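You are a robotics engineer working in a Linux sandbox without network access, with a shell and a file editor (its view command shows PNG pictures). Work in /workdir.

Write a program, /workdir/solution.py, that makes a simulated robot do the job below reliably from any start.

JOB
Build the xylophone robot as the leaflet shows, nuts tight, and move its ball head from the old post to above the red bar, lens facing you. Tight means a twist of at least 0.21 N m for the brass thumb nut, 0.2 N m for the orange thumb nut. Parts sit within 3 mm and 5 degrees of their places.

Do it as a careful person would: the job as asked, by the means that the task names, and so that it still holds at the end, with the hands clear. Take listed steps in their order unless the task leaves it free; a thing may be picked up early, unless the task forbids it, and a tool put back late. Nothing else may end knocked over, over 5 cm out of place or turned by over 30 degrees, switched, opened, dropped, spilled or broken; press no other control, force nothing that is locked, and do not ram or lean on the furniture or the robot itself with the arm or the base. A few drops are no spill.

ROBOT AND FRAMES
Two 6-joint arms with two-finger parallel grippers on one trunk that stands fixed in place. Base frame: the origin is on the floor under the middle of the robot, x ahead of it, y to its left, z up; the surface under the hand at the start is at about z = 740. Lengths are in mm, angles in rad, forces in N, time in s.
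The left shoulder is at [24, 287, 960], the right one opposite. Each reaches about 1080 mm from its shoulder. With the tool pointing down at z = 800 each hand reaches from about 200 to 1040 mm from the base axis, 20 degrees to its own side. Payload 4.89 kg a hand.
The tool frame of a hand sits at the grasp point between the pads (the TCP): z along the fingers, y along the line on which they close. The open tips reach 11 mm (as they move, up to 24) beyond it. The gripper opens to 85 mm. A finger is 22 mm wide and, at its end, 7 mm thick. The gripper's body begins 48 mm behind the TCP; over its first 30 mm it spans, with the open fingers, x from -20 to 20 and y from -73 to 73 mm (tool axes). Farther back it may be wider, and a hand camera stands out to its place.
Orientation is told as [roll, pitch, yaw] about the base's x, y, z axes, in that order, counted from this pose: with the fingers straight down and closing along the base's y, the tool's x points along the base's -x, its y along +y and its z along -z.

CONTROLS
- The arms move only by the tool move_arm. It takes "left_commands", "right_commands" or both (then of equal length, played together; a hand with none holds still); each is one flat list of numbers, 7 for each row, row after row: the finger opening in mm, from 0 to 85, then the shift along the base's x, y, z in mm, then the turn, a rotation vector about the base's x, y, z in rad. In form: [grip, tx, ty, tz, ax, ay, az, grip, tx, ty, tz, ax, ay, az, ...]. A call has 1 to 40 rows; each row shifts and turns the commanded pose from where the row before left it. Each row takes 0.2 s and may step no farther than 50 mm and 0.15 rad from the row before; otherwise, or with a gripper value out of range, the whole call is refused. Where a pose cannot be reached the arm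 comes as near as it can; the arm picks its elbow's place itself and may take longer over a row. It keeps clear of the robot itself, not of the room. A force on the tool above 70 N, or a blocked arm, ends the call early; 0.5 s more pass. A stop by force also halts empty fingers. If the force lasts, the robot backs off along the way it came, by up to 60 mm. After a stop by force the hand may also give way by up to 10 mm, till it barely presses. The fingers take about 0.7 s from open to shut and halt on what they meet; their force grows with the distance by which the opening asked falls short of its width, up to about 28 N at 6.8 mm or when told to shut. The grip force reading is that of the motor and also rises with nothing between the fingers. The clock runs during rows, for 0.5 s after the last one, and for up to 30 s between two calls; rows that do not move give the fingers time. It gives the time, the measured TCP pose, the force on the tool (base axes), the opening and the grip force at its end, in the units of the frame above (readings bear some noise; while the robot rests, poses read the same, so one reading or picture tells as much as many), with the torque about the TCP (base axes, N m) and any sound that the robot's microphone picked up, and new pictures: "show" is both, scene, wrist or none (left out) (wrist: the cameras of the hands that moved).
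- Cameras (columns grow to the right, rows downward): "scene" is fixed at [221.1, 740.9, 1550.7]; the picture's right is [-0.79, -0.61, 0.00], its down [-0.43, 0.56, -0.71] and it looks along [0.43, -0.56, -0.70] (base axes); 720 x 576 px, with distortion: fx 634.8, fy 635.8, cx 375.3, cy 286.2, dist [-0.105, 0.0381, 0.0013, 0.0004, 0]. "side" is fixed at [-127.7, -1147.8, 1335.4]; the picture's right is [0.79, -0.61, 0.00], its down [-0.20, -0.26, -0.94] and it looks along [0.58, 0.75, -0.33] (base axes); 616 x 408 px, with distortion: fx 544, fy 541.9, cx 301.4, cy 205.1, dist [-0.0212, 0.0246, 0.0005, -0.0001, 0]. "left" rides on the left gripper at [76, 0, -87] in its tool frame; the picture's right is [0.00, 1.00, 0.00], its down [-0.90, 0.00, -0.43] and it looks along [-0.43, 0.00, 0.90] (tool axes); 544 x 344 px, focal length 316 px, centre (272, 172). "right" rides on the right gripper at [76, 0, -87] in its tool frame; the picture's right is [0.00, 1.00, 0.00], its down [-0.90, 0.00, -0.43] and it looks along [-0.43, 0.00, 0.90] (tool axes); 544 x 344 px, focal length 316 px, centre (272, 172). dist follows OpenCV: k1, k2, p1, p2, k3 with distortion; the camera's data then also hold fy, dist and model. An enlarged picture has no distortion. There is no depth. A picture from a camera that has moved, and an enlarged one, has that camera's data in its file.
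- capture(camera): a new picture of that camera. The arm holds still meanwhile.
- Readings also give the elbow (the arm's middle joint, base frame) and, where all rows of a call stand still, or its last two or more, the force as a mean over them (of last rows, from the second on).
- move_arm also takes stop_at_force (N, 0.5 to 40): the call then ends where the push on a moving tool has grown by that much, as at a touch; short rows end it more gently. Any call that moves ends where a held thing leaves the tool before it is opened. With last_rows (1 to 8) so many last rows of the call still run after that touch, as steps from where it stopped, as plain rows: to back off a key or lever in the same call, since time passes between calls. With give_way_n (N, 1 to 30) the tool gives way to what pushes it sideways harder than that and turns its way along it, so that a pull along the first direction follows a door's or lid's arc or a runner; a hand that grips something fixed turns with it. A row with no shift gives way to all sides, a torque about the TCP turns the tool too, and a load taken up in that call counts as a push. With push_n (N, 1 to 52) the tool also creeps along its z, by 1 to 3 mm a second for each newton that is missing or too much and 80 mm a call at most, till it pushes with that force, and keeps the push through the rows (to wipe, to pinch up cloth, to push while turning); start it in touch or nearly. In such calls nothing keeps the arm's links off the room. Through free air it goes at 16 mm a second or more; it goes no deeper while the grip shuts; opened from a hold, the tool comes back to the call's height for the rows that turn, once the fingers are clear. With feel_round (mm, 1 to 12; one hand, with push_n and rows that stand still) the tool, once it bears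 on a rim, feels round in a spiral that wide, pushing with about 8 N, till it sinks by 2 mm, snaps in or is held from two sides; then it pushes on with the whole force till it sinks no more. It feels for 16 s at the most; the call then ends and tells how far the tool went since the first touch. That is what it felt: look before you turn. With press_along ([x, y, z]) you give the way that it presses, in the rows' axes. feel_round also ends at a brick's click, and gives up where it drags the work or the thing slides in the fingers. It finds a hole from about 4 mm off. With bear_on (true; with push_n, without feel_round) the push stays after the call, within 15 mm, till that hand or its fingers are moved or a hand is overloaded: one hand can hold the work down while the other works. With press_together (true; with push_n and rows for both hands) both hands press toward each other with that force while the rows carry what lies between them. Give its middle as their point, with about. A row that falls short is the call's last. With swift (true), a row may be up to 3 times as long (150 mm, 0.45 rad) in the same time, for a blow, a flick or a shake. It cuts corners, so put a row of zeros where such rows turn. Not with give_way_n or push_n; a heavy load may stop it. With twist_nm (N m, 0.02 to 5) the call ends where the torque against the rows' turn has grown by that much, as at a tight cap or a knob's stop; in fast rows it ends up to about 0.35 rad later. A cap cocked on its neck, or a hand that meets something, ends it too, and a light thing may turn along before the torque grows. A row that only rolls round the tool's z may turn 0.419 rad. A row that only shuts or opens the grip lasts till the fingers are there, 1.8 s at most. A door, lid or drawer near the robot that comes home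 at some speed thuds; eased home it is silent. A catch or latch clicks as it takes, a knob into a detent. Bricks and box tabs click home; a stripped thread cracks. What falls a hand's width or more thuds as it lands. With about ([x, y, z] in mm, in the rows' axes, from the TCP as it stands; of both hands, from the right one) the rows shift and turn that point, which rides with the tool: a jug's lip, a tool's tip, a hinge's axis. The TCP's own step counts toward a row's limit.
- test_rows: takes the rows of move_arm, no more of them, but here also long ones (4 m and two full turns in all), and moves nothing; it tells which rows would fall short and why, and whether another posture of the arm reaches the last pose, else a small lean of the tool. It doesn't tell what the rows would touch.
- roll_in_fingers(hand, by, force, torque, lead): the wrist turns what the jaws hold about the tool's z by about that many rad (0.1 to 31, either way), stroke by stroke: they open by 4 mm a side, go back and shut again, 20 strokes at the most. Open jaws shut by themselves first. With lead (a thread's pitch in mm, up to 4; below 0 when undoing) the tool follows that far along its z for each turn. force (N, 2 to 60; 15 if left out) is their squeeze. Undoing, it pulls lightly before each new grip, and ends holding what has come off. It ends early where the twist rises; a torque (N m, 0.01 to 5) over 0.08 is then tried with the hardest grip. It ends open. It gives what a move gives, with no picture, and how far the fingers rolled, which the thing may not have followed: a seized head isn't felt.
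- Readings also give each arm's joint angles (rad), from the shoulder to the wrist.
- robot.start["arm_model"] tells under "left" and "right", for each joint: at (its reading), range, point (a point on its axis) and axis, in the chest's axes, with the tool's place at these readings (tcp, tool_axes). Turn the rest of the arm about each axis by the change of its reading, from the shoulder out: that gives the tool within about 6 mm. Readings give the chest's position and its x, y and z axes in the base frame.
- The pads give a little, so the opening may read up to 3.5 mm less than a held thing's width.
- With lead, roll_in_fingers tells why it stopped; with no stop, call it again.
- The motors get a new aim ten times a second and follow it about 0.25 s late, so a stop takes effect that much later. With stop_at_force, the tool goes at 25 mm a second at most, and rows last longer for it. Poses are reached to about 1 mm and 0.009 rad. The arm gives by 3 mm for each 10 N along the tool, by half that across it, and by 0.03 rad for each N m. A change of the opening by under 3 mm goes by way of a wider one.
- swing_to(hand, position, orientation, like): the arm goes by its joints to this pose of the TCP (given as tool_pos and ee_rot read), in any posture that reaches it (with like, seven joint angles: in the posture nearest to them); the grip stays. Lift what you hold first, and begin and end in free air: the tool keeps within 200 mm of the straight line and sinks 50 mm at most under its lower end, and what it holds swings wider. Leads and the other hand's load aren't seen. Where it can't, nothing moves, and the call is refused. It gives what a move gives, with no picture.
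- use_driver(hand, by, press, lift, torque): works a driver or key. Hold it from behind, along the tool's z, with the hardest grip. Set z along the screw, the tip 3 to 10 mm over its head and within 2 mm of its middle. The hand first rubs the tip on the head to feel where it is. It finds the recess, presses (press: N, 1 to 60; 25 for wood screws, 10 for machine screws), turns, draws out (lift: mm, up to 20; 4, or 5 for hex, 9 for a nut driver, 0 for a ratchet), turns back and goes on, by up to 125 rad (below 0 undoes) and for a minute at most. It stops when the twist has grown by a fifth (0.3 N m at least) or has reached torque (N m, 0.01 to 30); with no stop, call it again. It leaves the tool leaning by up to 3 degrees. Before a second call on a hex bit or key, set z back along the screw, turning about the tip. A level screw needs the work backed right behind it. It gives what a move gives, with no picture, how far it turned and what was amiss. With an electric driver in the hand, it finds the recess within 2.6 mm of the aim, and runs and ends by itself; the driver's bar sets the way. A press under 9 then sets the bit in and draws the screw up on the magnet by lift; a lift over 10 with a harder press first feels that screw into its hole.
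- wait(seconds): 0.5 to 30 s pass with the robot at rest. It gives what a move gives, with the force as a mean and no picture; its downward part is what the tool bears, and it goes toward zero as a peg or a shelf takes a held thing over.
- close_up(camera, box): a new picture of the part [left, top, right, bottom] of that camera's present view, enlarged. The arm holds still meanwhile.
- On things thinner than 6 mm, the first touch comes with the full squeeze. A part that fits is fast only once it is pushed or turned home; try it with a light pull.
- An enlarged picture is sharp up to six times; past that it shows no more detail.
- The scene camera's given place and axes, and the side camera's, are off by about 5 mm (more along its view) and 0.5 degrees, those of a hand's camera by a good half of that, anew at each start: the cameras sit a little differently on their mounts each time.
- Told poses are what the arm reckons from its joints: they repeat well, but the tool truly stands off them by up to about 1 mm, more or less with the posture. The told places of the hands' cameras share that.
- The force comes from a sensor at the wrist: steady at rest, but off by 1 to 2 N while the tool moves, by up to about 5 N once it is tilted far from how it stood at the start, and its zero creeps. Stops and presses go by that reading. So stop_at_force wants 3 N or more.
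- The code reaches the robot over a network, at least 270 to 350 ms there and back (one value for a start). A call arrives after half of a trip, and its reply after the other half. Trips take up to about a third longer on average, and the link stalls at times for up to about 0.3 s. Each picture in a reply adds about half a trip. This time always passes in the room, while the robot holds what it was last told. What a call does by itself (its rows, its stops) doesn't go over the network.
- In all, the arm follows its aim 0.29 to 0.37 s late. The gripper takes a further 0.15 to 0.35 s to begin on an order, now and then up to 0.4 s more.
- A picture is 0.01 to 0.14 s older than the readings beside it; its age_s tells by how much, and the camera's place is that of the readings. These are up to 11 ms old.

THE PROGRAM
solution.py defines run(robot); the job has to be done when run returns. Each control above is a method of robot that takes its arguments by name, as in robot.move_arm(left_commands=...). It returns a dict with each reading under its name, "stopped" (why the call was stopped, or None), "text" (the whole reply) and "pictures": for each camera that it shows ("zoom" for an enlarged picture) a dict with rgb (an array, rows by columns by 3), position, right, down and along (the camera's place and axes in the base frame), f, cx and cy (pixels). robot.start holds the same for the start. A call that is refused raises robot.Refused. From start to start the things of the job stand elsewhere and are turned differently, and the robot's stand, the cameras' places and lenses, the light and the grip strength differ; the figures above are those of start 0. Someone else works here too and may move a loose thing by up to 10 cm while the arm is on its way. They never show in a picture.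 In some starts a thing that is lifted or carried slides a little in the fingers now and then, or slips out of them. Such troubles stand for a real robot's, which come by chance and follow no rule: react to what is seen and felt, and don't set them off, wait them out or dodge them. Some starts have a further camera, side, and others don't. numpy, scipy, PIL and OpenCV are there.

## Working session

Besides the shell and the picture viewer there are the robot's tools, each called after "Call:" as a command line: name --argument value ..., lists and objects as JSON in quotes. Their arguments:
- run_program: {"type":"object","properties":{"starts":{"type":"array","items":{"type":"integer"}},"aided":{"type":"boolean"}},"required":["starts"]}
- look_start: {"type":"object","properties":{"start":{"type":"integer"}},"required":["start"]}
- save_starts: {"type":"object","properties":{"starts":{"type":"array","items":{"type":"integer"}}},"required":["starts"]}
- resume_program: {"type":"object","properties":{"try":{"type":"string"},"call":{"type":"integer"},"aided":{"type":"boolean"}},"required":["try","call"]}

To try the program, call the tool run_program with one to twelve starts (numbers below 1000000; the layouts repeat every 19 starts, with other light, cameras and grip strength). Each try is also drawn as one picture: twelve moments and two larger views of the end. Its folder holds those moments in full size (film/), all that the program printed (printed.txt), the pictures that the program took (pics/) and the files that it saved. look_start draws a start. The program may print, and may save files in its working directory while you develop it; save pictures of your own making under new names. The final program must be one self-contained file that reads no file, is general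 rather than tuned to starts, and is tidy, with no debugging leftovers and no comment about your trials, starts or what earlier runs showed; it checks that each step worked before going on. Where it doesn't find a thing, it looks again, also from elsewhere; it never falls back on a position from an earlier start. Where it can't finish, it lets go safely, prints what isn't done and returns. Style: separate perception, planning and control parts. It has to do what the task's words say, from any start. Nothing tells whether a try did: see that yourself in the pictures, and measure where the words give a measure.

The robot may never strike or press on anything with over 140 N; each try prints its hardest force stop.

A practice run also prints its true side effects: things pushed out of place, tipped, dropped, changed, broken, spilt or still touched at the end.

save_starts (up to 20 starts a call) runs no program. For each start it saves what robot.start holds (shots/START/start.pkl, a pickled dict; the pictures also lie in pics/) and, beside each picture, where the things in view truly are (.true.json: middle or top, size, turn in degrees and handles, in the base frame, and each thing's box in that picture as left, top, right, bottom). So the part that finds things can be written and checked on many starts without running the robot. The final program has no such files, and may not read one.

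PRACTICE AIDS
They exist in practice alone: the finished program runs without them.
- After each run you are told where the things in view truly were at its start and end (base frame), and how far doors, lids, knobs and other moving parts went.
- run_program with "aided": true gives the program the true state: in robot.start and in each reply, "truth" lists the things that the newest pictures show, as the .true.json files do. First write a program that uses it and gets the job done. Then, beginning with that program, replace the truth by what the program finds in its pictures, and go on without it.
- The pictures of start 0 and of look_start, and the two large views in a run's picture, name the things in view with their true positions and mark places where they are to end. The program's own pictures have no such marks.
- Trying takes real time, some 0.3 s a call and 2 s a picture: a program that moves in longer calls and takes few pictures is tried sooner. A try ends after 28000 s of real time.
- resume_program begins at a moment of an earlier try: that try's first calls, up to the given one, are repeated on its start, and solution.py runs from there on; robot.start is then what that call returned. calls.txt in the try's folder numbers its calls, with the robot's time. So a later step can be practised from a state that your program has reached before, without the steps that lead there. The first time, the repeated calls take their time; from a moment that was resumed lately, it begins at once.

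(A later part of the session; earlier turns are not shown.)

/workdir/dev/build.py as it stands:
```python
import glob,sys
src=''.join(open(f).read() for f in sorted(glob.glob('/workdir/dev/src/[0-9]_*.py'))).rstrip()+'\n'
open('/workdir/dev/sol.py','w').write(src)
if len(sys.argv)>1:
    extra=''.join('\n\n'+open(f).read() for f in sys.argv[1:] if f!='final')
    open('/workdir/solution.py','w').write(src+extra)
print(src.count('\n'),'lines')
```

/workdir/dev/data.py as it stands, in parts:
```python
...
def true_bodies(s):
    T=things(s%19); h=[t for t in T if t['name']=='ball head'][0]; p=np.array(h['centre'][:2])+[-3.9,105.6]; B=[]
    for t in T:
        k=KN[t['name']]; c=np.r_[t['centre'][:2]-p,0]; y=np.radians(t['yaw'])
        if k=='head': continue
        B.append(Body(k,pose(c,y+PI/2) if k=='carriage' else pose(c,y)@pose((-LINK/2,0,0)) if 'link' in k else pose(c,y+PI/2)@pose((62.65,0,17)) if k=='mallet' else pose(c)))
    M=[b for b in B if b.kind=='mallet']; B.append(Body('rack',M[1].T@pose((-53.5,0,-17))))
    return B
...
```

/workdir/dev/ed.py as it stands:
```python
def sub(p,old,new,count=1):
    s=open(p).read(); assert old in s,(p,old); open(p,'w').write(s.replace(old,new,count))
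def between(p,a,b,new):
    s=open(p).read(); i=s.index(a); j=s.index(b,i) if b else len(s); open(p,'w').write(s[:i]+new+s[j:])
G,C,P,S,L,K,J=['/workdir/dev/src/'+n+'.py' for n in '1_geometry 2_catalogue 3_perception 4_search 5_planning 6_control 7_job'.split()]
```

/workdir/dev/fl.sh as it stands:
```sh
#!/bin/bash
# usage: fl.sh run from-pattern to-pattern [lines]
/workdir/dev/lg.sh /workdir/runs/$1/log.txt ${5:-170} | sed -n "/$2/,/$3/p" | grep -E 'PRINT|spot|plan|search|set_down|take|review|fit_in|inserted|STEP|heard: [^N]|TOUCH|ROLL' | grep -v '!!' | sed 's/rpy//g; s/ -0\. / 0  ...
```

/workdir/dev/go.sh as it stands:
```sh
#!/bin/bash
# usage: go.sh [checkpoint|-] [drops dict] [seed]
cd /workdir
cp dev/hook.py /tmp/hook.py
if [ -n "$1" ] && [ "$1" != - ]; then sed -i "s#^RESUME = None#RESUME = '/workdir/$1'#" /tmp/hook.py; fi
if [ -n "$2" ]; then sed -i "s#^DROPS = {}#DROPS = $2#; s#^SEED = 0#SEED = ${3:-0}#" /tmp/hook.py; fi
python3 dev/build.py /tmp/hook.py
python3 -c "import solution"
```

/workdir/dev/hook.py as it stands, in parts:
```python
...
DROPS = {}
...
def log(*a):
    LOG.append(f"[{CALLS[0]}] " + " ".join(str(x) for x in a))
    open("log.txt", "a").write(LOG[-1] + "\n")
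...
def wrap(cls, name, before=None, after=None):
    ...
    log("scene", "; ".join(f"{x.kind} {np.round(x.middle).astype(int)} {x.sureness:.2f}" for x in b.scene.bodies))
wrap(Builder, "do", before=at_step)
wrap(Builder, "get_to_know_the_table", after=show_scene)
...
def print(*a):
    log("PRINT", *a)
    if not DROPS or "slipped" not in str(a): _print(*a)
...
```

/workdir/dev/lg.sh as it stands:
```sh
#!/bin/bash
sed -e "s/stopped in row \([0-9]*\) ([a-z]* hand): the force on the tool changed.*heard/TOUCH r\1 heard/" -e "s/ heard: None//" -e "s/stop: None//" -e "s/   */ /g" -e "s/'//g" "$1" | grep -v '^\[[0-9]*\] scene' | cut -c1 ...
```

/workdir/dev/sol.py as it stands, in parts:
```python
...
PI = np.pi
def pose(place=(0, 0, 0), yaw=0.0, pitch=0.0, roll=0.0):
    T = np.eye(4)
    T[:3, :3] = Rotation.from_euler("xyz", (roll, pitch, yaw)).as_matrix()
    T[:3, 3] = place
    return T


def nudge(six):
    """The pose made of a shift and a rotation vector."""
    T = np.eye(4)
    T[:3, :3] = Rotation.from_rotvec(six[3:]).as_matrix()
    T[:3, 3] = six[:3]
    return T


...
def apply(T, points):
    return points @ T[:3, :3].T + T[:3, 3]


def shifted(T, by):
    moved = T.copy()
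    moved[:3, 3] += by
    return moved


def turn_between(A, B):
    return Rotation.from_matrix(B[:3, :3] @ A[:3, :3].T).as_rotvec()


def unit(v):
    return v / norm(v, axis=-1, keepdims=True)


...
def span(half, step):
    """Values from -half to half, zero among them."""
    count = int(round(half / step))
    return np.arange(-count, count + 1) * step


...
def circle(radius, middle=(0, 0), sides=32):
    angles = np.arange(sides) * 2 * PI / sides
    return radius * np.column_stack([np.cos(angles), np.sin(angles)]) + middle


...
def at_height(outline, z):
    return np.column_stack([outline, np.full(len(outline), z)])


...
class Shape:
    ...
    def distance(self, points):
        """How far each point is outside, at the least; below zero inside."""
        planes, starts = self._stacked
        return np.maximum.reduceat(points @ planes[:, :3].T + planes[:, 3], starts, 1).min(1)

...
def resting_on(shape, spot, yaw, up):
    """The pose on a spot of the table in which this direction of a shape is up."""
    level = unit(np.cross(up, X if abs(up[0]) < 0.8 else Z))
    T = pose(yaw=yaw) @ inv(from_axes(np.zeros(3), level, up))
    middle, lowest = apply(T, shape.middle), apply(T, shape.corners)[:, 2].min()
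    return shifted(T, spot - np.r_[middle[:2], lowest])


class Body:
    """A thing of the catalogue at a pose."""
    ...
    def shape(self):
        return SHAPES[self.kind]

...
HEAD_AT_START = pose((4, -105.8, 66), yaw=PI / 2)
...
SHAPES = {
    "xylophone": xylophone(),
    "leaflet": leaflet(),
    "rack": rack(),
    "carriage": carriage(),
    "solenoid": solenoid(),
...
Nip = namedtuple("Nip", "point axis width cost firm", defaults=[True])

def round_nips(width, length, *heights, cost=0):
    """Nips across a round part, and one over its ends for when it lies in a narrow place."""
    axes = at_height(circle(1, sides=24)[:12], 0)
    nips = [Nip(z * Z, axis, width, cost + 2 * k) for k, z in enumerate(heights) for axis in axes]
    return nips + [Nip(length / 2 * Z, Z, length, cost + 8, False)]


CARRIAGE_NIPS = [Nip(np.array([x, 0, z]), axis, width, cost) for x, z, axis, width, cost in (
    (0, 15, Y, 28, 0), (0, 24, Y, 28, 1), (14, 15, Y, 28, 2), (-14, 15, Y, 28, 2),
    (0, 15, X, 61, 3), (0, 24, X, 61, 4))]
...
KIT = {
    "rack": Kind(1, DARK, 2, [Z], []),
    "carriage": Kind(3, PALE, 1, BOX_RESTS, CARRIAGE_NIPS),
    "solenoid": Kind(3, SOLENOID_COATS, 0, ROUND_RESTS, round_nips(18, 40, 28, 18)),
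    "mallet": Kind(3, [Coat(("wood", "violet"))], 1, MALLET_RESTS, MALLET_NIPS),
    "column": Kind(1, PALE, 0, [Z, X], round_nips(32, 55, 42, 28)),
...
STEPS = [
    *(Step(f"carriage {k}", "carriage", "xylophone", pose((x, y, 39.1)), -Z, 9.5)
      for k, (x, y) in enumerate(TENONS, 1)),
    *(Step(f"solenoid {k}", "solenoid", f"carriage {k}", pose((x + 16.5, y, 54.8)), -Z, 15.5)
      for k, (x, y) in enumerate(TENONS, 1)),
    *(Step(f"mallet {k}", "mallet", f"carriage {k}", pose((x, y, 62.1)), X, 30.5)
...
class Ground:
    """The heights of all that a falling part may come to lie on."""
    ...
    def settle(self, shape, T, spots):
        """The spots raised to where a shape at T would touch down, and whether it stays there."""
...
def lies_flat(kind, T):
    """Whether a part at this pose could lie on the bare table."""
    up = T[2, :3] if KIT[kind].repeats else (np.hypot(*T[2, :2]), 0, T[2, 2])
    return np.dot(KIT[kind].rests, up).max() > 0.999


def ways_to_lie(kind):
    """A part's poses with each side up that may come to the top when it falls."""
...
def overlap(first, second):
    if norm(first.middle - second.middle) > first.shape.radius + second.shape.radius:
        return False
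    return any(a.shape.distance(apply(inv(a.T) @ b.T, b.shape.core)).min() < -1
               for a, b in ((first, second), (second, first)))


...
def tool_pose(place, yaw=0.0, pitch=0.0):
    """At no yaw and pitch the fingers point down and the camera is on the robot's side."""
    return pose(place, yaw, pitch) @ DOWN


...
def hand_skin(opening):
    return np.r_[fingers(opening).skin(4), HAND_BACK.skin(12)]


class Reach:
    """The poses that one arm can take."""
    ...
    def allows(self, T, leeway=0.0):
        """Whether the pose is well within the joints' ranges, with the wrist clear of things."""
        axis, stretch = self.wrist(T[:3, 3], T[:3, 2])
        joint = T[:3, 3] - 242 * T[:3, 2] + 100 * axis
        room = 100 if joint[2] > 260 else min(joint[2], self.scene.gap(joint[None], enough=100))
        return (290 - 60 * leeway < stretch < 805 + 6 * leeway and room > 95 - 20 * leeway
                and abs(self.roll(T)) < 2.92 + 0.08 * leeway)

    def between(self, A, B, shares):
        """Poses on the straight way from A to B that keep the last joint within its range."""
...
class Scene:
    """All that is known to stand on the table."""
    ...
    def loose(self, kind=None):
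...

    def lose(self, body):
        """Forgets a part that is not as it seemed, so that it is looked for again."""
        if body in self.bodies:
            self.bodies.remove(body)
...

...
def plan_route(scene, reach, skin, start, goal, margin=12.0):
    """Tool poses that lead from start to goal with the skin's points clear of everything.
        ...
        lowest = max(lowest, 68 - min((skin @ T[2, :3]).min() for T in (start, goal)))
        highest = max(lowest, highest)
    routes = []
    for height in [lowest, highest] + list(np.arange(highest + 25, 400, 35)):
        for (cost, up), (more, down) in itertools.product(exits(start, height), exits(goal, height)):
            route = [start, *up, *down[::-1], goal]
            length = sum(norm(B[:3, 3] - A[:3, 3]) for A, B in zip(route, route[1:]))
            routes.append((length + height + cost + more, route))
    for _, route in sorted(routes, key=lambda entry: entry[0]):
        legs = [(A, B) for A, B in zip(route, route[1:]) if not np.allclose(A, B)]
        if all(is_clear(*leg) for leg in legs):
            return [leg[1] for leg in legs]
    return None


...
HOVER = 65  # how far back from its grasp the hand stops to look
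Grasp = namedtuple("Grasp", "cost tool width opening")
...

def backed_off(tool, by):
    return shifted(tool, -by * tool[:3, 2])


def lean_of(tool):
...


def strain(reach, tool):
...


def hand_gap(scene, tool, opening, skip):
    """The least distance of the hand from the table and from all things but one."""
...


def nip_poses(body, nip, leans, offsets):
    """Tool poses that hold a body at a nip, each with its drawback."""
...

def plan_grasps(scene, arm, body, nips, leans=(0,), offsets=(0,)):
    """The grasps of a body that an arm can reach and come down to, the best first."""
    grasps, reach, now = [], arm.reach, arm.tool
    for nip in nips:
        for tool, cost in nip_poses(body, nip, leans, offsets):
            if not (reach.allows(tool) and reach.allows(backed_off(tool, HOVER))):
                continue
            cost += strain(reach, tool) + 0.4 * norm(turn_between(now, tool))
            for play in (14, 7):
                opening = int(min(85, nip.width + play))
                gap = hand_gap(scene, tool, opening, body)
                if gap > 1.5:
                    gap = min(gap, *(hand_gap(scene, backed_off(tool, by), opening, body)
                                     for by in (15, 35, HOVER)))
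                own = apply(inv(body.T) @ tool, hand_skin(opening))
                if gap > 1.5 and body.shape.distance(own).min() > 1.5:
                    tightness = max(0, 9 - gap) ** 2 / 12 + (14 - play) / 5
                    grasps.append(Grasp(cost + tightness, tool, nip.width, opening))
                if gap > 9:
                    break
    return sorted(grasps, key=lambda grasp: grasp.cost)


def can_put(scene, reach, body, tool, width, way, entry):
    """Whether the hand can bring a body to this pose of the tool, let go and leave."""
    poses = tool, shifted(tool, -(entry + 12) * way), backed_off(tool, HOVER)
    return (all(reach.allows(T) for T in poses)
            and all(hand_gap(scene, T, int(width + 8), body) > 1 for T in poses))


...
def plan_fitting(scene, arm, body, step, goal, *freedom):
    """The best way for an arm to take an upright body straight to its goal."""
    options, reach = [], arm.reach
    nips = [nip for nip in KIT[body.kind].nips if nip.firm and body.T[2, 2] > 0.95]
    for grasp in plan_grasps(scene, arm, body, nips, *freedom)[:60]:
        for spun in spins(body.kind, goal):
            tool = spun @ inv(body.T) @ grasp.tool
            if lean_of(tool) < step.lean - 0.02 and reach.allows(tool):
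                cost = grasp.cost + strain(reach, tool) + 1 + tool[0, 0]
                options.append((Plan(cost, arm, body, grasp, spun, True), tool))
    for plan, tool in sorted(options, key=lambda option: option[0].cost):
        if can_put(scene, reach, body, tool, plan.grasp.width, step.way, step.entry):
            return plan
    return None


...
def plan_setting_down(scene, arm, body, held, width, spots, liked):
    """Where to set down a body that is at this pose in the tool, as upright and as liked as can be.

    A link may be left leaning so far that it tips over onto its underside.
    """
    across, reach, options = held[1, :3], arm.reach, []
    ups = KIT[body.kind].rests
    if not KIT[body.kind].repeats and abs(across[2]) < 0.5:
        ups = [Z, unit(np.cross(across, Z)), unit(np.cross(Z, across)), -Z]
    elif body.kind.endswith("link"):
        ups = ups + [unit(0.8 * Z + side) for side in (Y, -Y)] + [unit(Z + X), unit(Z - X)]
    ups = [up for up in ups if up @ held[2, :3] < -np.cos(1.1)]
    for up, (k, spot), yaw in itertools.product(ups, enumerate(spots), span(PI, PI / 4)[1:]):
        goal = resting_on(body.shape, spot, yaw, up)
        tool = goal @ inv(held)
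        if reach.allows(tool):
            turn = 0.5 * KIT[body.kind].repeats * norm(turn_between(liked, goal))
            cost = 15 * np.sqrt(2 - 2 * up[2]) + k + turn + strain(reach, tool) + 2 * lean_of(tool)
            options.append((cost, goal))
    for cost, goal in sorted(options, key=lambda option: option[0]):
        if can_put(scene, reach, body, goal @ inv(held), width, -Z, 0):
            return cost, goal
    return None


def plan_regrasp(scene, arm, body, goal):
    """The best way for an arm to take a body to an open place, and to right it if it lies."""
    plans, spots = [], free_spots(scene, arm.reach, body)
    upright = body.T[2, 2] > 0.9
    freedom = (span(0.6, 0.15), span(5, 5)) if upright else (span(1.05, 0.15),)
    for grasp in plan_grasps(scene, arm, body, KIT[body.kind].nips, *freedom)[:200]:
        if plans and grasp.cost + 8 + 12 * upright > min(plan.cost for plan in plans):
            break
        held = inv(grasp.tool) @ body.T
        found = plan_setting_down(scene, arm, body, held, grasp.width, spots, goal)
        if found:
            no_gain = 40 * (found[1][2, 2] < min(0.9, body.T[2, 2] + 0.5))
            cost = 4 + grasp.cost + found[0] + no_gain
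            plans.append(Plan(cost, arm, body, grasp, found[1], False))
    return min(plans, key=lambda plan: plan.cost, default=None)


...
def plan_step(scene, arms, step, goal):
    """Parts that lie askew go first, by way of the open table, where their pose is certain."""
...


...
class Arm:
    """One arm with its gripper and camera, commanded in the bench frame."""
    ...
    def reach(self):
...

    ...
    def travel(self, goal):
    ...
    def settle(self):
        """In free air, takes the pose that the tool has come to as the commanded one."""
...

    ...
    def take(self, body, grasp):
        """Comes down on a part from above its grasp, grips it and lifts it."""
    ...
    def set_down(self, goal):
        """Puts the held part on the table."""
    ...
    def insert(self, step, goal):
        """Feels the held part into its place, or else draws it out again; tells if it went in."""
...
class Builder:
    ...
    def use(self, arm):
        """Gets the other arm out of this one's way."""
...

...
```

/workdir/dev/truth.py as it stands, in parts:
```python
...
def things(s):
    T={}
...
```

```bash
cd /workdir; cat > dev/t9.py <<'E'
import sys; sys.path.insert(0,'/workdir/dev')
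from data import *
from truth import things
np.set_printoptions(suppress=True,precision=1,linewidth=200)
class FA:
    def __init__(s,side,F,sc):
        s.side=side; s.reach=Reach(side,apply(inv(F),np.array([60,420 if side=='left' else -420,960.])),sc); s.tool=inv(F)@tool_pose((430,620*s.reach.sign,1120))
LEAF={0:(118,64,0),3:(120,51,.01),4:(99,82,.02),5:(121,28,0),6:(107,85,-.02),9:(118,65,0),11:(123,85,.01),14:(109,86,-.06),15:(90,-56,.1),17:(106,52,-.07)}
def setup(seed):
    rng=np.random.default_rng(seed); s=seed%19; n=int(rng.integers(16)); st=STEPS[n]
    h=[t for t in things(s) if t['name']=='ball head'][0]; F=pose(np.r_[np.array(h['centre'][:2])+[-3.9,105.6],740])
    sc=Scene(); L=LEAF.get(s,(120,70,0)); sc.bodies+=true_bodies(s)+[Body('head',HEAD_AT_START),Body('leaflet',pose((L[0],L[1],0),L[2]),True)]
    for p in STEPS[:n]: b=sc.loose(p.kind)[0]; b.T,b.fixed=p.place,True
    b=sc.loose(st.kind)[0]; sc.bodies.remove(b); start=b.middle
    for o in sc.loose(st.kind): o.fixed=True
    g=Ground(sc.bodies); rests=ways_to_lie(st.kind); flat=[r for r in rests if lies_flat(*r)]
    while True:
        spot=start+rng.uniform(0,1)**1.5*(apply(st.place,b.shape.middle)-start)+rng.normal(0,35,3); spot[2]=0
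        for k in range(60):
            pool=flat if k<2 else rests
            T=pose(yaw=rng.uniform(0,2*PI))@pool[rng.integers(len(pool))][1]
            pl,ok=g.settle(b.shape,T,spot[None])
            if ok[0]: break
        T=shifted(T,pl[0]); b=Body(st.kind,T,askew=pl[0,2]>1 or not lies_flat(st.kind,T))
        if ok[0] and not any(overlap(b,o) for o in sc.bodies) and not (st.kind=='solenoid' and T[2,2]<-.5) and pl[0,2]<42 and abs(T[2,0])<.9+(st.kind in('carriage','solenoid','column','collar','brass nut','orange nut')): break
    sc.bodies.append(b)
    return sc,[FA('left',F,sc),FA('right',F,sc)],st,b
if __name__=='__main__':
  for seed in range(int(sys.argv[1]),int(sys.argv[2])) if sys.argv[1]!='l' else map(int,sys.argv[2:]):
    sc,arms,st,b=setup(seed); txt=[f"{seed} {st.name} at {b.middle} up {b.T[2,:3]}"]; t0=time.time()
    for k in range(5):
        p=plan_step(sc,arms,st,st.place)
        if p is None: txt.append('NOPLAN'); break
        held=inv(p.grasp.tool)@p.body.T; sc.bodies.remove(p.body)
        skin=np.r_[hand_skin(int(p.grasp.width)),apply(held,SHAPES[st.kind].skin(4))]
        end=shifted(p.goal@inv(held),-(st.entry+14)*st.way if p.is_final else 30*Z)
        r=plan_route(sc,p.arm.reach,skin,backed_off(shifted(p.grasp.tool,20*Z),25),end,4)
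        r0=plan_route(sc,p.arm.reach,hand_skin(p.grasp.opening),p.arm.tool,backed_off(p.grasp.tool,HOVER),4)
        p.arm.tool=backed_off(p.goal@inv(held),HOVER)
        txt.append(f"{p.arm.side[0]} w{p.grasp.width} l{lean_of(p.grasp.tool):.1f}"+(' OK' if p.is_final else f' ->{p.goal[2,2]:.1f}')+(' NOROUTE' if r is None else '')+(' NOROUTE0' if r0 is None else ''))
        if p.is_final: break
        T=p.goal
        if T[2,2]>.5 and not lies_flat(st.kind,T): T=pose(T[:3,3]*[1,1,0],np.arctan2(T[1,0],T[0,0]))
        sc.bodies.append(Body(st.kind,T))
    else: txt.append('ENDLESS')
    print(' | '.join(txt),f'{time.time()-t0:.0f}s',flush=True)
E
export OMP_NUM_THREADS=1; (nice python3 dev/t9.py 0 150 > /tmp/t9a.txt 2>&1 &); timeout 500 python3 dev/t9.py 150 300 > /tmp/t9b.txt 2>&1; cat /tmp/t9a.txt /tmp/t9b.txt | cut -c1-190
```

```text
0 orange nut at [ -17.9 -343.2   12.6] up [1. 0. 0.] | r w25.5 l0.0 ->0.0 | r w25.5 l0.0 ->0.0 | r w25.5 l0.0 ->0.0 | r w25.5 l0.0 ->0.0 | r w25.5 l0.0 ->0.0 | ENDLESS 25s
1 mallet 2 at [-53.8 138.4  59.5] up [-0.4  0.   0.9] | l w6 l0.3 ->1.0 | l w6 l0.0 OK 25s
2 orange nut at [-242.8 -124.2    7.5] up [0. 0. 1.] | r w25.5 l0.0 OK 2s
3 upper link at [ -55.1 -383.1   18.5] up [0. 0. 1.] | r w28 l0.0 OK 0s
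4 brass nut at [ 194.6 -170.8    7.5] up [ 0.  0. -1.] | r w29 l0.3 ->-1.0 | NOPLAN 14s
5 lower link at [  38.  -204.1   17.5] up [0. 0. 1.] | r w28 l0.0 OK 0s
6 mallet 2 at [-204.4  324.3    7.3] up [-0.1  0.   1. ] | l w6 l0.0 OK 0s
7 head at [-112.   -46.9   57. ] up [0. 0. 1.] | r w57 l0.4 ->1.0 | r w56 l0.0 OK 25s
8 brass nut at [-50.4 -19.6  13.5] up [0. 0. 1.] | NOPLAN 34s
9 mallet 1 at [-193.9  329.     7.3] up [-0.1  0.   1. ] | r w6 l0.0 ->1.0 | r w6 l0.0 OK 10s
10 upper link at [-110.9  -69.1   39.8] up [ 0.2  0.  -1. ] | r w28 l1.1 ->0.7 | r w28 l0.0 OK 12s
11 carriage 3 at [-54.8 408.2  35.8] up [ 0.   0.3 -1. ] | l w28 l0.7 ->0.0 | l w28 l0.6 ->1.0 | l w28 l0.0 OK 17s
12 column at [30.3 11.2 66.6] up [0. 0. 1.] | r w32 l0.0 ->1.0 | r w32 l0.0 OK 34s
13 collar at [ -33.4 -417.4   13.8] up [1. 0. 0.] | r w28 l0.0 ->0.0 | r w28 l0.0 ->0.0 | r w28 l0.0 ->0.0 | r w28 l0.0 ->0.0 | r w28 l0.0 ->0.0 | ENDLESS 32s
14 carriage 3 at [-43.7 213.5  52.5] up [-0.2  0.  -1. ] | l w28 l0.8 ->0.0 | l w28 l0.6 ->1.0 | l w28 l0.0 OK 25s
15 collar at [-169.8  -92.1   19.8] up [1. 0. 0.] | r w28 l0.5 ->0.0 | r w28 l0.0 ->0.0 | r w28 l0.0 ->0.0 | r w28 l0.0 ->0.0 | r w28 l0.0 ->0.0 | ENDLESS 67s
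16 mallet 3 at [-81.7 420.   19.5] up [0.1 0.  1. ] | l w22 l0.1 ->1.0 | l w6 l0.0 OK 8s
17 brass nut at [  86.7 -390.8    7.5] up [ 0.  0. -1.] | r w29 l0.0 ->-1.0 | NOPLAN 21s
18 collar at [ -18.8 -104.9   52.9] up [1. 0. 0.] | NOPLAN 14s
19 column at [ 21.1 -20.   66.6] up [0. 0. 1.] | r w32 l0.0 ->1.0 | r w32 l0.0 OK 34s
20 collar at [   2.3 -143.8   15.8] up [1. 0. 0.] | NOPLAN 6s
21 solenoid 2 at [75.1 98.8  8.8] up [1. 0. 0.] | l w40 l0.0 ->0.0 | l w18 l0.6 ->1.0 | l w18 l0.0 OK 7s
22 upper link at [ -40.9 -123.1   34.9] up [ 0.   0.3 -1. ] | r w28 l0.9 ->0.0 | r w28 l0.8 ->0.7 | r w28 l0.0 OK 23s
23 carriage 1 at [ 28.2 110.4  59.4] up [ 0.  -0.8 -0.6] | l w61 l0.0 ->0.0 | l w61 l0.9 ->1.0 | l w28 l0.0 OK 9s
24 mallet 1 at [-186.7  253.8    8.9] up [-0.1  0.   1. ] | r w6 l0.1 ->1.0 | r w6 l0.0 OK 10s
25 mallet 3 at [-144.2  352.7   33.2] up [0.4 0.  0.9] | l w6 l0.4 ->1.0 | l w6 l0.0 OK 5s
150 mallet 3 at [-63.5 306.8   8.6] up [-0.1  0.   1. ] | l w6 l0.0 ->1.0 | l w6 l0.0 OK 12s
151 brass nut at [-147.8 -156.7   14.6] up [1. 0. 0.] | r w29 l0.3 ->0.0 | r w29 l0.0 ->0.0 | r w29 l0.0 ->0.0 | r w29 l0.0 ->0.0 | r w29 l0.0 ->0.0 | ENDLESS 41s
152 lower link at [-123.2  -45.7   42.5] up [ 0.  -0.9 -0.4] | l w12 l0.4 ->0.6 | l w28 l0.0 OK 16s
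153 brass nut at [-22.6 -91.9  46.6] up [ 0.  0. -1.] | NOPLAN 17s
154 solenoid 2 at [47.4 67.1 22. ] up [0.5 0.  0.9] | NOPLAN 25s
155 carriage 2 at [-25.  262.5  69.4] up [1. 0. 0.] | l w28 l0.6 ->1.0 | l w28 l0.0 OK 7s
156 head at [ -32.9 -156.4   25. ] up [0. 0. 1.] | r w56 l0.0 OK 1s
157 carriage 1 at [ 19.7 211.5  61.5] up [-0.2  0.  -1. ] | l w28 l0.3 ->0.0 | l w28 l0.6 ->1.0 | l w28 l0.0 OK 24s
158 mallet 1 at [-133.1  134.1   39.3] up [-0.1  0.   1. ] | l w6 l0.0 ->1.0 | l w6 l0.0 OK 28s
159 collar at [-43.4 -97.7  19.8] up [1. 0. 0.] | NOPLAN 14s
160 carriage 1 at [-56.4 328.1  33.6] up [0. 1. 0.] | l w61 l0.6 ->1.0 | l w28 l0.0 OK 4s
161 head at [-25.6 -49.7  64.1] up [0. 0. 1.] | r w57 l0.6 ->1.0 | r w56 l0.0 OK 20s
162 mallet 3 at [-82.5 392.6  18.5] up [-0.1  0.   1. ] | l w6 l0.4 ->1.0 | l w6 l0.0 OK 10s
163 mallet 2 at [-49.1 405.9  19.3] up [0. 0. 1.] | l w6 l0.1 ->1.0 | l w6 l0.0 OK 7s
164 mallet 3 at [-247.   433.9   21.4] up [0.2 0.  1. ] | r w6 l0.1 ->1.0 | r w6 l0.0 OK 7s
165 column at [ -81.9 -155.3   27.5] up [0. 0. 1.] | r w32 l0.0 OK 3s
166 collar at [ 87.2 -85.   13.8] up [1. 0. 0.] | r w12 l0.1 ->0.0 | r w28 l0.0 ->0.0 | r w28 l0.0 ->0.0 | r w28 l0.0 ->0.0 | r w28 l0.0 ->0.0 | ENDLESS 28s
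167 upper link at [-126.9  -47.4   50.5] up [0. 0. 1.] | r w28 l0.1 ->1.0 | r w28 l0.0 OK 16s
168 mallet 1 at [-111.4  301.2   28. ] up [0.1 0.  1. ] | l w6 l0.1 ->1.0 | l w6 l0.0 OK 22s
169 collar at [-17.6 -41.6  45.1] up [0. 0. 1.] | NOPLAN 99s
170 upper link at [-127.9   57.3   43.7] up [ 0.  -0.9 -0.4] | r w12 l0.4 ->0.6 | r w28 l0.0 OK 25s
171 upper link at [-133.1  -46.1   50.5] up [0. 0. 1.] | l w28 l0.4 ->1.0 | l w28 l0.0 OK 12s
172 solenoid 3 at [ 55.1 214.2  20.2] up [0. 0. 1.] | l w18 l0.0 OK 1s
173 orange nut at [-180.6 -106.2   13.5] up [0. 0. 1.] | r w25.5 l0.0 ->1.0 | r w25.5 l0.0 OK 22s
174 solenoid 3 at [ 23.7 258.3  47.9] up [1. 0. 0.] | NOPLAN 10s
```

```bash
cd /workdir; pkill -f t9.py; cat > /tmp/e.py <<'E'
import sys; sys.path.insert(0,'/workdir/dev')
from ed import *
between(C,"def round_nips(","CARRIAGE_NIPS",'''def round_nips(width, length, *heights, cost=0):
    """Nips across a round part, with spares for when it is upside down or in a narrow place."""
    axes = at_height(circle(1, sides=24)[:12], 0)
    nips = [Nip(z * Z, axis, width, cost + 2 * k) for k, z in enumerate(heights) for axis in axes]
    nips += [Nip((length - heights[0]) * Z, axis, width, cost + 3, False) for axis in axes]
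    return nips + [Nip(length / 2 * Z, Z, length, cost + 8, False)]


''')
sub(L,'''        if can_put(scene, reach, body, goal @ inv(held), width, -Z, 0):
            return cost, goal
''','''        for rise in (0, 3, 6) if body.shape.radius < 25 else (0,):
            if can_put(scene, reach, body, shifted(goal @ inv(held), rise * Z), width, -Z, 0):
                return cost + rise, goal
''')
sub(L,'''    A link may be left leaning so far that it tips over onto its underside.
''','''    A link may be left leaning so far that it tips over onto its underside, and a nut or the
    collar a few mm over the table, if the fingertips touch first.
''')
sub(L,'''    freedom = (span(0.6, 0.15), span(5, 5)) if upright else (span(1.05, 0.15),)
    for grasp in plan_grasps(scene, arm, body, KIT[body.kind].nips, *freedom)[:200]:
''','''    grasps = plan_grasps(scene, arm, body, KIT[body.kind].nips, span(1.05, 0.15), span(5, 5))
    for grasp in grasps:
''')
E
python3 /tmp/e.py; python3 dev/build.py; python3 - <<'E'
import sys; sys.path.insert(0,'/workdir/dev')
from sol import *
print({k:round(s.radius,1) for k,s in SHAPES.items()})
E
export OMP_NUM_THREADS=1; (python3 dev/t9.py l 0 4 13 15 8 18 > /tmp/t9a.txt 2>&1 &); timeout 550 python3 dev/t9.py l 17 151 166 20 159 154 174; cat /tmp/t9a.txt
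```

```text
1976 lines
{'xylophone': np.float64(238.6), 'leaflet': np.float64(264.5), 'rack': np.float64(96.3), 'carriage': np.float64(36.8), 'solenoid': np.float64(22.1), 'mallet': np.float64(62.2), 'column': np.float64(31.8), 'collar': np.float64(15.0), 'brass nut': np.float64(16.4), 'orange nut': np.float64(14.7), 'lower link': np.float64(61.4), 'upper link': np.float64(61.7), 'head': np.float64(32.9)}
17 brass nut at [  86.7 -390.8    7.5] up [ 0.  0. -1.] | r w29 l1.1 ->0.0 | r w29 l0.6 ->1.0 | r w29 l0.0 OK 83s
151 brass nut at [-147.8 -156.7   14.6] up [1. 0. 0.] | l w29 l0.6 ->1.0 | l w29 l0.0 OK 38s
166 collar at [ 87.2 -85.   13.8] up [1. 0. 0.] | r w12 l0.1 ->0.0 | r w28 l0.9 ->1.0 | r w28 l0.0 OK 20s
20 collar at [   2.3 -143.8   15.8] up [1. 0. 0.] | NOPLAN 20s
159 collar at [-43.4 -97.7  19.8] up [1. 0. 0.] | NOPLAN 56s
154 solenoid 2 at [47.4 67.1 22. ] up [0.5 0.  0.9] | l w18 l0.5 ->1.0 | l w18 l0.0 OK 53s
174 solenoid 3 at [ 23.7 258.3  47.9] up [1. 0. 0.] | l w40 l0.0 ->0.0 | l w18 l0.6 ->1.0 | l w18 l0.0 OK 32s
0 orange nut at [ -17.9 -343.2   12.6] up [1. 0. 0.] | r w25.5 l0.8 ->1.0 | r w25.5 l0.0 OK 11s
4 brass nut at [ 194.6 -170.8    7.5] up [ 0.  0. -1.] | r w29 l1.1 ->0.0 | r w29 l0.0 ->0.0 | r w29 l0.0 ->0.0 | r w29 l0.0 ->0.0 | r w29 l0.0 ->0.0 | ENDLESS 84s
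13 collar at [ -33.4 -417.4   13.8] up [1. 0. 0.] | r w28 l0.6 ->1.0 | r w28 l0.0 OK 10s
15 collar at [-169.8  -92.1   19.8] up [1. 0. 0.] | l w28 l0.9 ->1.0 | l w28 l0.0 OK 24s
8 brass nut at [-50.4 -19.6  13.5] up [0. 0. 1.] | NOPLAN 82s
18 collar at [ -18.8 -104.9   52.9] up [1. 0. 0.] | NOPLAN 55s
```

```bash
cd /workdir; cat > /tmp/e.py <<'E'
import sys; sys.path.insert(0,'/workdir/dev')
from ed import *
between(L,"def plan_grasps(","def can_put(",'''def free_grasps(scene, body, tool, width, cost):
    """The grasps at a tool pose whose open fingers come down clear of everything."""
    for play in (14, 7):
        opening = int(min(85, width + play))
        gap = hand_gap(scene, tool, opening, body)
        if gap > 1.5:
            gap = min(gap, *(hand_gap(scene, backed_off(tool, by), opening, body)
                             for by in (15, 35, HOVER)))
        if gap > 1.5 and body.shape.distance(apply(inv(body.T) @ tool, hand_skin(opening))).min() > 1.5:
            yield Grasp(cost + max(0, 9 - gap) ** 2 / 12 + (14 - play) / 5, tool, width, opening)
        if gap > 9:
            return


def plan_grasps(scene, arm, body, nips, leans=(0,), offsets=(0,)):
    """Yields the grasps of a body that an arm can reach, the best first."""
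    reach, now, ready = arm.reach, arm.tool, []
    options = [Grasp(cost + strain(reach, tool) + 0.4 * norm(turn_between(now, tool)), tool, nip.width, 0)
               for nip in nips for tool, cost in nip_poses(body, nip, leans, offsets)]
    for cost, tool, width, _ in sorted(options, key=by_cost):
        while ready and ready[0].cost < cost:
            yield ready.pop(0)
        if reach.allows(tool) and reach.allows(backed_off(tool, HOVER)):
            ready = sorted([*ready, *free_grasps(scene, body, tool, width, cost)], key=by_cost)
    yield from ready


''')
sub(L,'''def backed_off(tool, by):''','''def by_cost(option):
    return option[0]


def backed_off(tool, by):''')
sub(L,"    for grasp in plan_grasps(scene, arm, body, nips, *freedom)[:60]:\n","    for grasp in itertools.islice(plan_grasps(scene, arm, body, nips, *freedom), 60):\n")
sub(L,"sorted(routes, key=lambda entry: entry[0])","sorted(routes, key=by_cost)")
between(L,"    across, reach, options = held[1, :3]","def plan_regrasp(",'''    across, reach, options = held[1, :3], arm.reach, []
    ups, hand = KIT[body.kind].rests, apply(inv(held), hand_skin(int(width + 8)))
    if not KIT[body.kind].repeats and abs(across[2]) < 0.5:
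        ups = [Z, unit(np.cross(across, Z)), unit(np.cross(Z, across)), -Z]
    elif body.kind.endswith("link"):
        ups = ups + [unit(0.8 * Z + side) for side in (Y, -Y)] + [unit(Z + X), unit(Z - X)]
    for up in ups:
        rise = max(0, (body.shape.corners @ up).min() - (hand @ up).min() + 1.6)
        if up @ held[2, :3] > -np.cos(1.1) or rise > (6 if body.shape.radius < 20 else 0):
            continue
        for (k, spot), yaw in itertools.product(enumerate(spots), span(PI, PI / 4)[1:]):
            goal = resting_on(body.shape, spot, yaw, up)
            tool = shifted(goal @ inv(held), rise * Z)
            turn = 0.5 * KIT[body.kind].repeats * norm(turn_between(liked, goal))
            facing = goal[:2, 2] @ unit((reach.shoulder - spot)[:2])
            cost = 20 * norm(up - Z) + rise + k + turn - 3 * facing + 2 * lean_of(tool)
            options.append((cost + strain(reach, tool), goal, tool))
    for cost, goal, tool in sorted(options, key=by_cost):
        if can_put(scene, reach, body, tool, width, -Z, 0):
            return cost, goal
    return None


''')
sub(L,'''    grasps = plan_grasps(scene, arm, body, KIT[body.kind].nips, span(1.05, 0.15), span(5, 5))
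    for grasp in grasps:
        if plans and grasp.cost + 8 + 12 * upright > min(plan.cost for plan in plans):
''','''    for grasp in plan_grasps(scene, arm, body, KIT[body.kind].nips, span(1.05, 0.15), span(5, 5)):
        if plans and grasp.cost + 10 + 12 * upright > min(plans, key=by_cost).cost:
''')
sub(L,"    return min(plans, key=lambda plan: plan.cost, default=None)","    return min(plans, key=by_cost, default=None)")
E
python3 /tmp/e.py; python3 dev/build.py
export OMP_NUM_THREADS=1; (python3 dev/t9.py l 0 4 13 15 1 7 10 11 > /tmp/t9a.txt 2>&1 &); timeout 550 python3 dev/t9.py l 17 151 166 154 174 22 23 152; sleep 5; cat /tmp/t9a.txt
```

```text
1985 lines
17 brass nut at [  86.7 -390.8    7.5] up [ 0.  0. -1.] | r w29 l1.1 ->0.0 | r w29 l1.1 ->1.0 | r w29 l0.0 OK 50s
151 brass nut at [-147.8 -156.7   14.6] up [1. 0. 0.] | l w29 l0.6 ->1.0 | l w29 l0.0 OK 24s
166 collar at [ 87.2 -85.   13.8] up [1. 0. 0.] | r w12 l0.1 ->0.0 | r w28 l0.6 ->1.0 | r w28 l0.0 OK 12s
154 solenoid 2 at [47.4 67.1 22. ] up [0.5 0.  0.9] | l w18 l0.5 ->1.0 | l w18 l0.0 OK 30s
174 solenoid 3 at [ 23.7 258.3  47.9] up [1. 0. 0.] | l w40 l0.0 ->0.0 | l w18 l0.6 ->1.0 | l w18 l0.0 OK 24s
22 upper link at [ -40.9 -123.1   34.9] up [ 0.   0.3 -1. ] | r w28 l0.9 ->0.0 | r w28 l0.9 ->1.0 | r w28 l0.0 OK 15s
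23 carriage 1 at [ 28.2 110.4  59.4] up [ 0.  -0.8 -0.6] | l w61 l0.0 ->0.0 | l w61 l0.6 ->1.0 | l w28 l0.0 OK 13s
152 lower link at [-123.2  -45.7   42.5] up [ 0.  -0.9 -0.4] | r w12 l0.4 ->0.6 | r w28 l0.0 OK 35s
0 orange nut at [ -17.9 -343.2   12.6] up [1. 0. 0.] | r w25.5 l0.8 ->1.0 | r w25.5 l0.0 OK 5s
4 brass nut at [ 194.6 -170.8    7.5] up [ 0.  0. -1.] | r w29 l1.1 ->0.0 | r w29 l1.1 ->1.0 | r w29 l0.0 OK 15s
13 collar at [ -33.4 -417.4   13.8] up [1. 0. 0.] | r w28 l0.6 ->1.0 | r w28 l0.0 OK 4s
15 collar at [-169.8  -92.1   19.8] up [1. 0. 0.] | l w28 l0.9 ->1.0 | l w28 l0.0 OK 21s
1 mallet 2 at [-53.8 138.4  59.5] up [-0.4  0.   0.9] | l w6 l0.3 ->1.0 | l w6 l0.0 OK 3s
7 head at [-112.   -46.9   57. ] up [0. 0. 1.] | r w57 l0.4 ->1.0 | r w56 l0.0 OK 8s
10 upper link at [-110.9  -69.1   39.8] up [ 0.2  0.  -1. ] | r w28 l1.1 ->0.7 | r w28 l0.0 OK 25s
11 carriage 3 at [-54.8 408.2  35.8] up [ 0.   0.3 -1. ] | l w28 l0.7 ->0.0 | r w28 l0.6 ->1.0 | r w28 l0.0 OK 32s
```

```bash
cd /workdir; python3 - <<'E'
import sys; sys.path.insert(0,'/workdir/dev')
from ed import *
sub('dev/hook.py','wrap(Builder, "do", before=at_step)','''def sabotage(b, step):
    n = -DROPS.get(step.name, 0)
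    if n <= 0: return
    body = b.scene.loose(step.kind)[0]
    c = pose(apply(body.T, body.shape.solids[0].points.mean(0) if "link" in step.kind else body.shape.middle))
    body.T = c @ nudge(np.r_[0, 0, 0, PI * body.T[:3, 0]]) @ inv(c) @ body.T
    chk = Arm.check_load; Arm.check_load = lambda a: True
    try:
        for k in range(n):
            plan = min(filter(None, [plan_regrasp(b.scene, a, body, step.place) for a in b.arms]), key=by_cost)
            arm = b.use(plan.arm); arm.grip = float(plan.grasp.opening); arm.travel(backed_off(plan.grasp.tool, HOVER))
            arm.take(body, plan.grasp); arm.set_down(plan.goal)
            body = Body(step.kind, plan.goal); b.scene.bodies[:] = [x for x in b.scene.bodies if x.kind != step.kind] + [body]
        b.scene.lose(body)
    except Setback as e:
        log("sabotage failed", e)
    Arm.check_load = chk; log("SABOTAGED")
wrap(Builder, "do", before=sabotage)
wrap(Builder, "do", before=at_step)''')
E
ls runs/018_start0/ck_* runs/018_start3/ck_*; grep STEP runs/018_start0/log.txt runs/018_start3/log.txt | grep -E "column|link|nut"
```

```text
runs/018_start0/ck_114.pkl
runs/018_start0/ck_130.pkl
runs/018_start0/ck_146.pkl
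runs/018_start0/ck_162.pkl
runs/018_start0/ck_178.pkl
runs/018_start0/ck_194.pkl
runs/018_start0/ck_211.pkl
runs/018_start0/ck_229.pkl
runs/018_start0/ck_253.pkl
runs/018_start0/ck_274.pkl
runs/018_start0/ck_294.pkl
runs/018_start0/ck_317.pkl
runs/018_start0/ck_46.pkl
runs/018_start0/ck_64.pkl
runs/018_start0/ck_80.pkl
runs/018_start0/ck_97.pkl
runs/018_start3/ck_112.pkl
runs/018_start3/ck_152.pkl
runs/018_start3/ck_169.pkl
runs/018_start3/ck_189.pkl
runs/018_start3/ck_222.pkl
runs/018_start3/ck_242.pkl
runs/018_start3/ck_259.pkl
runs/018_start3/ck_275.pkl
runs/018_start3/ck_295.pkl
runs/018_start3/ck_311.pkl
runs/018_start3/ck_331.pkl
runs/018_start3/ck_353.pkl
runs/018_start3/ck_46.pkl
runs/018_start3/ck_62.pkl
runs/018_start3/ck_80.pkl
runs/018_start3/ck_96.pkl
runs/018_start0/log.txt:[194] STEP column cpu 80 t 416.8
runs/018_start0/log.txt:[211] STEP lower link cpu 86 t 457.5
runs/018_start0/log.txt:[229] STEP brass nut cpu 89 t 491.3
runs/018_start0/log.txt:[253] STEP upper link cpu 92 t 697.4
runs/018_start0/log.txt:[274] STEP orange nut cpu 94 t 737.4
runs/018_start3/log.txt:[242] STEP column cpu 135 t 560.5
runs/018_start3/log.txt:[259] STEP lower link cpu 139 t 599.2
runs/018_start3/log.txt:[275] STEP brass nut cpu 141 t 630.4
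runs/018_start3/log.txt:[295] STEP upper link cpu 144 t 829.6
runs/018_start3/log.txt:[311] STEP orange nut cpu 146 t 862.0
```

```bash
cd /workdir; dev/go.sh runs/018_start0/ck_211.pkl "{'lower link':-1,'brass nut':-2,'upper link':-2,'orange nut':-1,'collar':-1,'head':1}" 1
```

```text
1985 lines
```

Call:
resume_program --try "018_start0" --call 211

```text
start 0: the program ran to its end; ended at 2738 s after 244 calls; force stops 0; side effects: none; picture: runs/022_start0/film.png
truly, at the start (base frame, mm): neck column middle [796.0, -100.0, 767.0], turned 95.0 degrees; lower neck link middle [724.0, -340.0, 758.0], turned -100.0 degrees; upper neck link middle [468.0, -219.0, 758.0], turned 35.0 degrees; head collar middle [854.0, -477.0, 746.0], turned -106.0 degrees; ball head middle [740.0, -221.0, 832.0], turned 180.0 degrees; striker carriage middle [885.0, 444.0, 755.0], turned 137.0 degrees; striker solenoid middle [791.0, 103.0, 760.0], turned 140.0 degrees; striker mallet middle [647.0, 215.0, 757.0], turned -92.0 degrees; striker carriage middle [367.0, 315.0, 755.0], turned 115.0 degrees; striker solenoid middle [760.0, 174.0, 760.0], turned -57.0 degrees; striker mallet middle [649.0, 277.0, 757.0], turned -92.0 degrees; striker carriage middle [678.0, 403.0, 755.0], turned -73.0 degrees; striker solenoid middle [749.0, 269.0, 760.0], turned 153.0 degrees; striker mallet middle [652.0, 339.0, 757.0], turned -92.0 degrees; brass thumb nut middle [627.0, -420.0, 747.0], turned -157.0 degrees; orange thumb nut middle [699.0, -509.0, 747.0], turned -49.0 degrees
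truly, at the end (base frame, mm): neck column middle [736.0, -116.0, 807.0], turned 111.0 degrees; lower neck link middle [705.0, -147.0, 851.0], turned -135.0 degrees; upper neck link middle [468.0, -219.0, 758.0], turned 35.0 degrees; head collar middle [854.0, -477.0, 746.0], turned -106.0 degrees; ball head middle [740.0, -221.0, 832.0], turned 180.0 degrees; striker carriage middle [739.0, 49.0, 795.0], turned -91.0 degrees; striker mallet middle [676.0, -17.0, 801.0], turned -91.0 degrees; striker carriage middle [739.0, 115.0, 795.0], turned -90.0 degrees; striker solenoid middle [755.0, 49.0, 815.0], turned -6.0 degrees; striker mallet middle [676.0, 115.0, 801.0], turned -90.0 degrees; striker carriage middle [739.0, -17.0, 795.0], turned -90.0 degrees; striker solenoid middle [755.0, -16.0, 815.0], turned 138.0 degrees; striker mallet middle [676.0, 49.0, 801.0], turned -90.0 degrees; brass thumb nut middle [503.0, -324.0, 754.0], turned -45.0 degrees; orange thumb nut middle [699.0, -509.0, 747.0], turned -49.0 degrees
no firm plan is found for the brass nut
no firm plan is found for the brass nut
no firm plan is found for the brass nut
no firm plan is found for the brass nut
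no firm plan is found for the brass nut
no firm plan is found for the brass nut
no firm plan is found for the brass nut
no firm plan is found for the brass nut
no firm plan is found for the brass nut
giving up on the brass nut
not done: brass nut, upper link, orange nut, collar, head
```

```bash
cd /workdir; dev/fl.sh 022_start0 'STEP lower link' 'END' 60 200
```

```text
[211] STEP lower link cpu 1 t 458.4
[212] take right lower link [ -6.12 -181.16 12 ] [-180 0 -99.41] sure 0.76 cost 12.2 w 28 open 42 lean 0.60
[216] set_down [-182.5 -420 15.88] [ 0 -90 0]
[219] move_arm right {stop_at_force: 3} t 486.1 pos [569.2, -535.3, 803.0] F [0.8, -0.6, 1.4] w 28.1 stop: TOUCH r7
[221] search (lower link, 0.0) [-200 -420 58.3]
[227] spot lower link 8 117480 cpu 62 0.61 [-179 -418 58] up [1 0 0] | 0.40 [ 293 -548 9] up [ 0.2 0 -1 ]
[233] spot lower link 88 578 cpu 28 0.69 [-179 -418 58] up [1 0 0]
[233] plan regrasp right cost 16.8 lean 0.90 -> [-200 -377.57 0 ] [ 0 0 -90] cpu 2
[235] plan regrasp right cost 16.2 lean 0.90 -> [-200 -377.57 0 ] [ 0 0 -90] cpu 2
[235] take right lower link [-195.54 -418.66 15.88] [179.73 -90 0 ] sure 0.74 cost 8.3 w 28 open 42 lean 0.90
[239] set_down [-200 -377.57 0 ] [ 0 0 -90]
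[241] fit_in_hand lower link sup 0.93 seen 378 d [-0.15 -0.32 1.84] [ 0.06 0.22 -0.32]
[243] move_arm right {stop_at_force: 3} t 605.4 pos [536.4, -515.5, 767.2] F [0.8, -0.3, -0.3] w 28.1 stop: TOUCH r7
[247] take right lower link [-200.91 -379.04 0 ] [ 0 0 -89.65] sure 0.80 cost 3.1 w 28 open 42 lean 0.00
[254] fit_in_hand lower link sup 0.95 seen 330 d [-0.67 -0.22 0.87] [0.02 0.19 0.12]
[256] move_arm right {stop_at_force: 4} t 633.5 pos [732.3, -120.1, 861.8] F [-0.4, 0.3, 0.7] w 28.1 stop: TOUCH r8
[259] fit_in_hand lower link sup 0.94 seen 312 d [-0.12 0.09 0.1 ] [-0.07 -0.18 -0.02]
[259] inserted True off [-0.91 -0.04 0.4 ] [-0.05 0.39 -0.24] F [-0.3 -0.2 4.8]
[263] fit_in_place lower link sup 0.94 seen 361 d [-0.57 0.19 0.4 ] [ 0 0 -0.06]
[263] STEP brass nut cpu 103 t 642.9
[264] take right brass nut [-109.57 -303.15 15 ] [180 0 0.41] sure 0.85 cost 10.2 w 29 open 43 lean 0.60
[268] set_down [-102.5 -300 14.46] [ 90 30 -90]
[271] move_arm right {stop_at_force: 3} t 695.1 pos [649.1, -417.4, 765.4] F [0.3, -0.8, -0.2] w 29.6 stop: TOUCH r7
[275] take left brass nut [-102.5 -300 14.46] [ 90 30 -90] sure 1.00 cost 13.1 w 29 open 36 lean 0.93
[279] set_down [-380 -210 0] [0 0 0]
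[282] move_arm left {stop_at_force: 3} t 744.0 pos [344.5, -315.5, 765.5] F [0.3, 0.1, 0.9] w 29.6 stop: TOUCH r6
[284] search (brass nut, 0.0) [-380 -210 7.5]
[291] spot brass nut 3 117480 cpu 1 0.84 [-381 -210 8] up [0 0 1]
[297] spot brass nut 11 114 cpu 2 0.84 [-381 -210 8] up [ 0 0 -1]
[297] plan regrasp right cost 42.6 lean 1.05 -> [-224.7 -204.7 14.46] [-90 -30 135] cpu 64
[299] plan regrasp right cost 41.9 lean 1.05 -> [-224.7 -204.7 14.46] [-90 -30 135] cpu 73
[299] take right brass nut [-380.78 -210.03 15 ] [180 0 0.76] sure 0.82 cost 8.8 w 29 open 43 lean 1.05
[303] set_down [-224.7 -204.7 14.46] [-90 -30 135]
[305] fit_in_hand brass nut sup 0.93 seen 190 d [ 0.3 -0.25 0.16] [0.11 0.05 0.19]
[307] move_arm right {stop_at_force: 3} t 873.9 pos [517.6, -314.9, 767.9] F [0.5, -0.1, 1.0] w 29.6 stop: TOUCH r7
[309] plan regrasp left cost 24.9 lean 0.79 -> [-380 -210 0] [ 0 0 180] cpu 30
[312] plan regrasp left cost 24.0 lean 0.79 -> [-380 -210 0] [ 0 0 180] cpu 27
[314] plan regrasp left cost 24.0 lean 0.79 -> [-380 -210 0] [ 0 0 180] cpu 26
[316] plan regrasp left cost 24.0 lean 0.79 -> [-380 -210 0] [ 0 0 180] cpu 26
[318] plan regrasp left cost 24.0 lean 0.79 -> [-380 -210 0] [ 0 0 180] cpu 27
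[320] plan regrasp left cost 24.0 lean 0.79 -> [-380 -210 0] [ 0 0 180] cpu 26
[322] plan regrasp left cost 24.0 lean 0.79 -> [-380 -210 0] [ 0 0 180] cpu 26
[324] plan regrasp left cost 24.0 lean 0.79 -> [-380 -210 0] [ 0 0 180] cpu 28
[326] PRINT no firm plan is found for the brass nut
[326] plan regrasp left cost 24.0 lean 0.79 -> [-380 -210 0] [ 0 0 180] cpu 27
[328] plan regrasp left cost 24.0 lean 0.79 -> [-380 -210 0] [ 0 0 180] cpu 26
[330] plan regrasp left cost 24.0 lean 0.79 -> [-380 -210 0] [ 0 0 180] cpu 27
[332] plan regrasp left cost 24.0 lean 0.79 -> [-380 -210 0] [ 0 0 180] cpu 28
[334] plan regrasp left cost 24.0 lean 0.79 -> [-380 -210 0] [ 0 0 180] cpu 28
[336] plan regrasp left cost 24.0 lean 0.79 -> [-380 -210 0] [ 0 0 180] cpu 24
[338] plan regrasp left cost 24.0 lean 0.79 -> [-380 -210 0] [ 0 0 180] cpu 25
[340] plan regrasp left cost 24.0 lean 0.79 -> [-380 -210 0] [ 0 0 180] cpu 25
[342] PRINT no firm plan is found for the brass nut
[342] plan regrasp left cost 24.0 lean 0.79 -> [-380 -210 0] [ 0 0 180] cpu 26
[344] plan regrasp left cost 24.0 lean 0.79 -> [-380 -210 0] [ 0 0 180] cpu 24
[346] plan regrasp left cost 24.0 lean 0.79 -> [-380 -210 0] [ 0 0 180] cpu 26
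[348] plan regrasp left cost 24.0 lean 0.79 -> [-380 -210 0] [ 0 0 180] cpu 25
[350] plan regrasp left cost 24.0 lean 0.79 -> [-380 -210 0] [ 0 0 180] cpu 16
[352] plan regrasp left cost 24.0 lean 0.79 -> [-380 -210 0] [ 0 0 180] cpu 25
[354] plan regrasp left cost 24.0 lean 0.79 -> [-380 -210 0] [ 0 0 180] cpu 20
```

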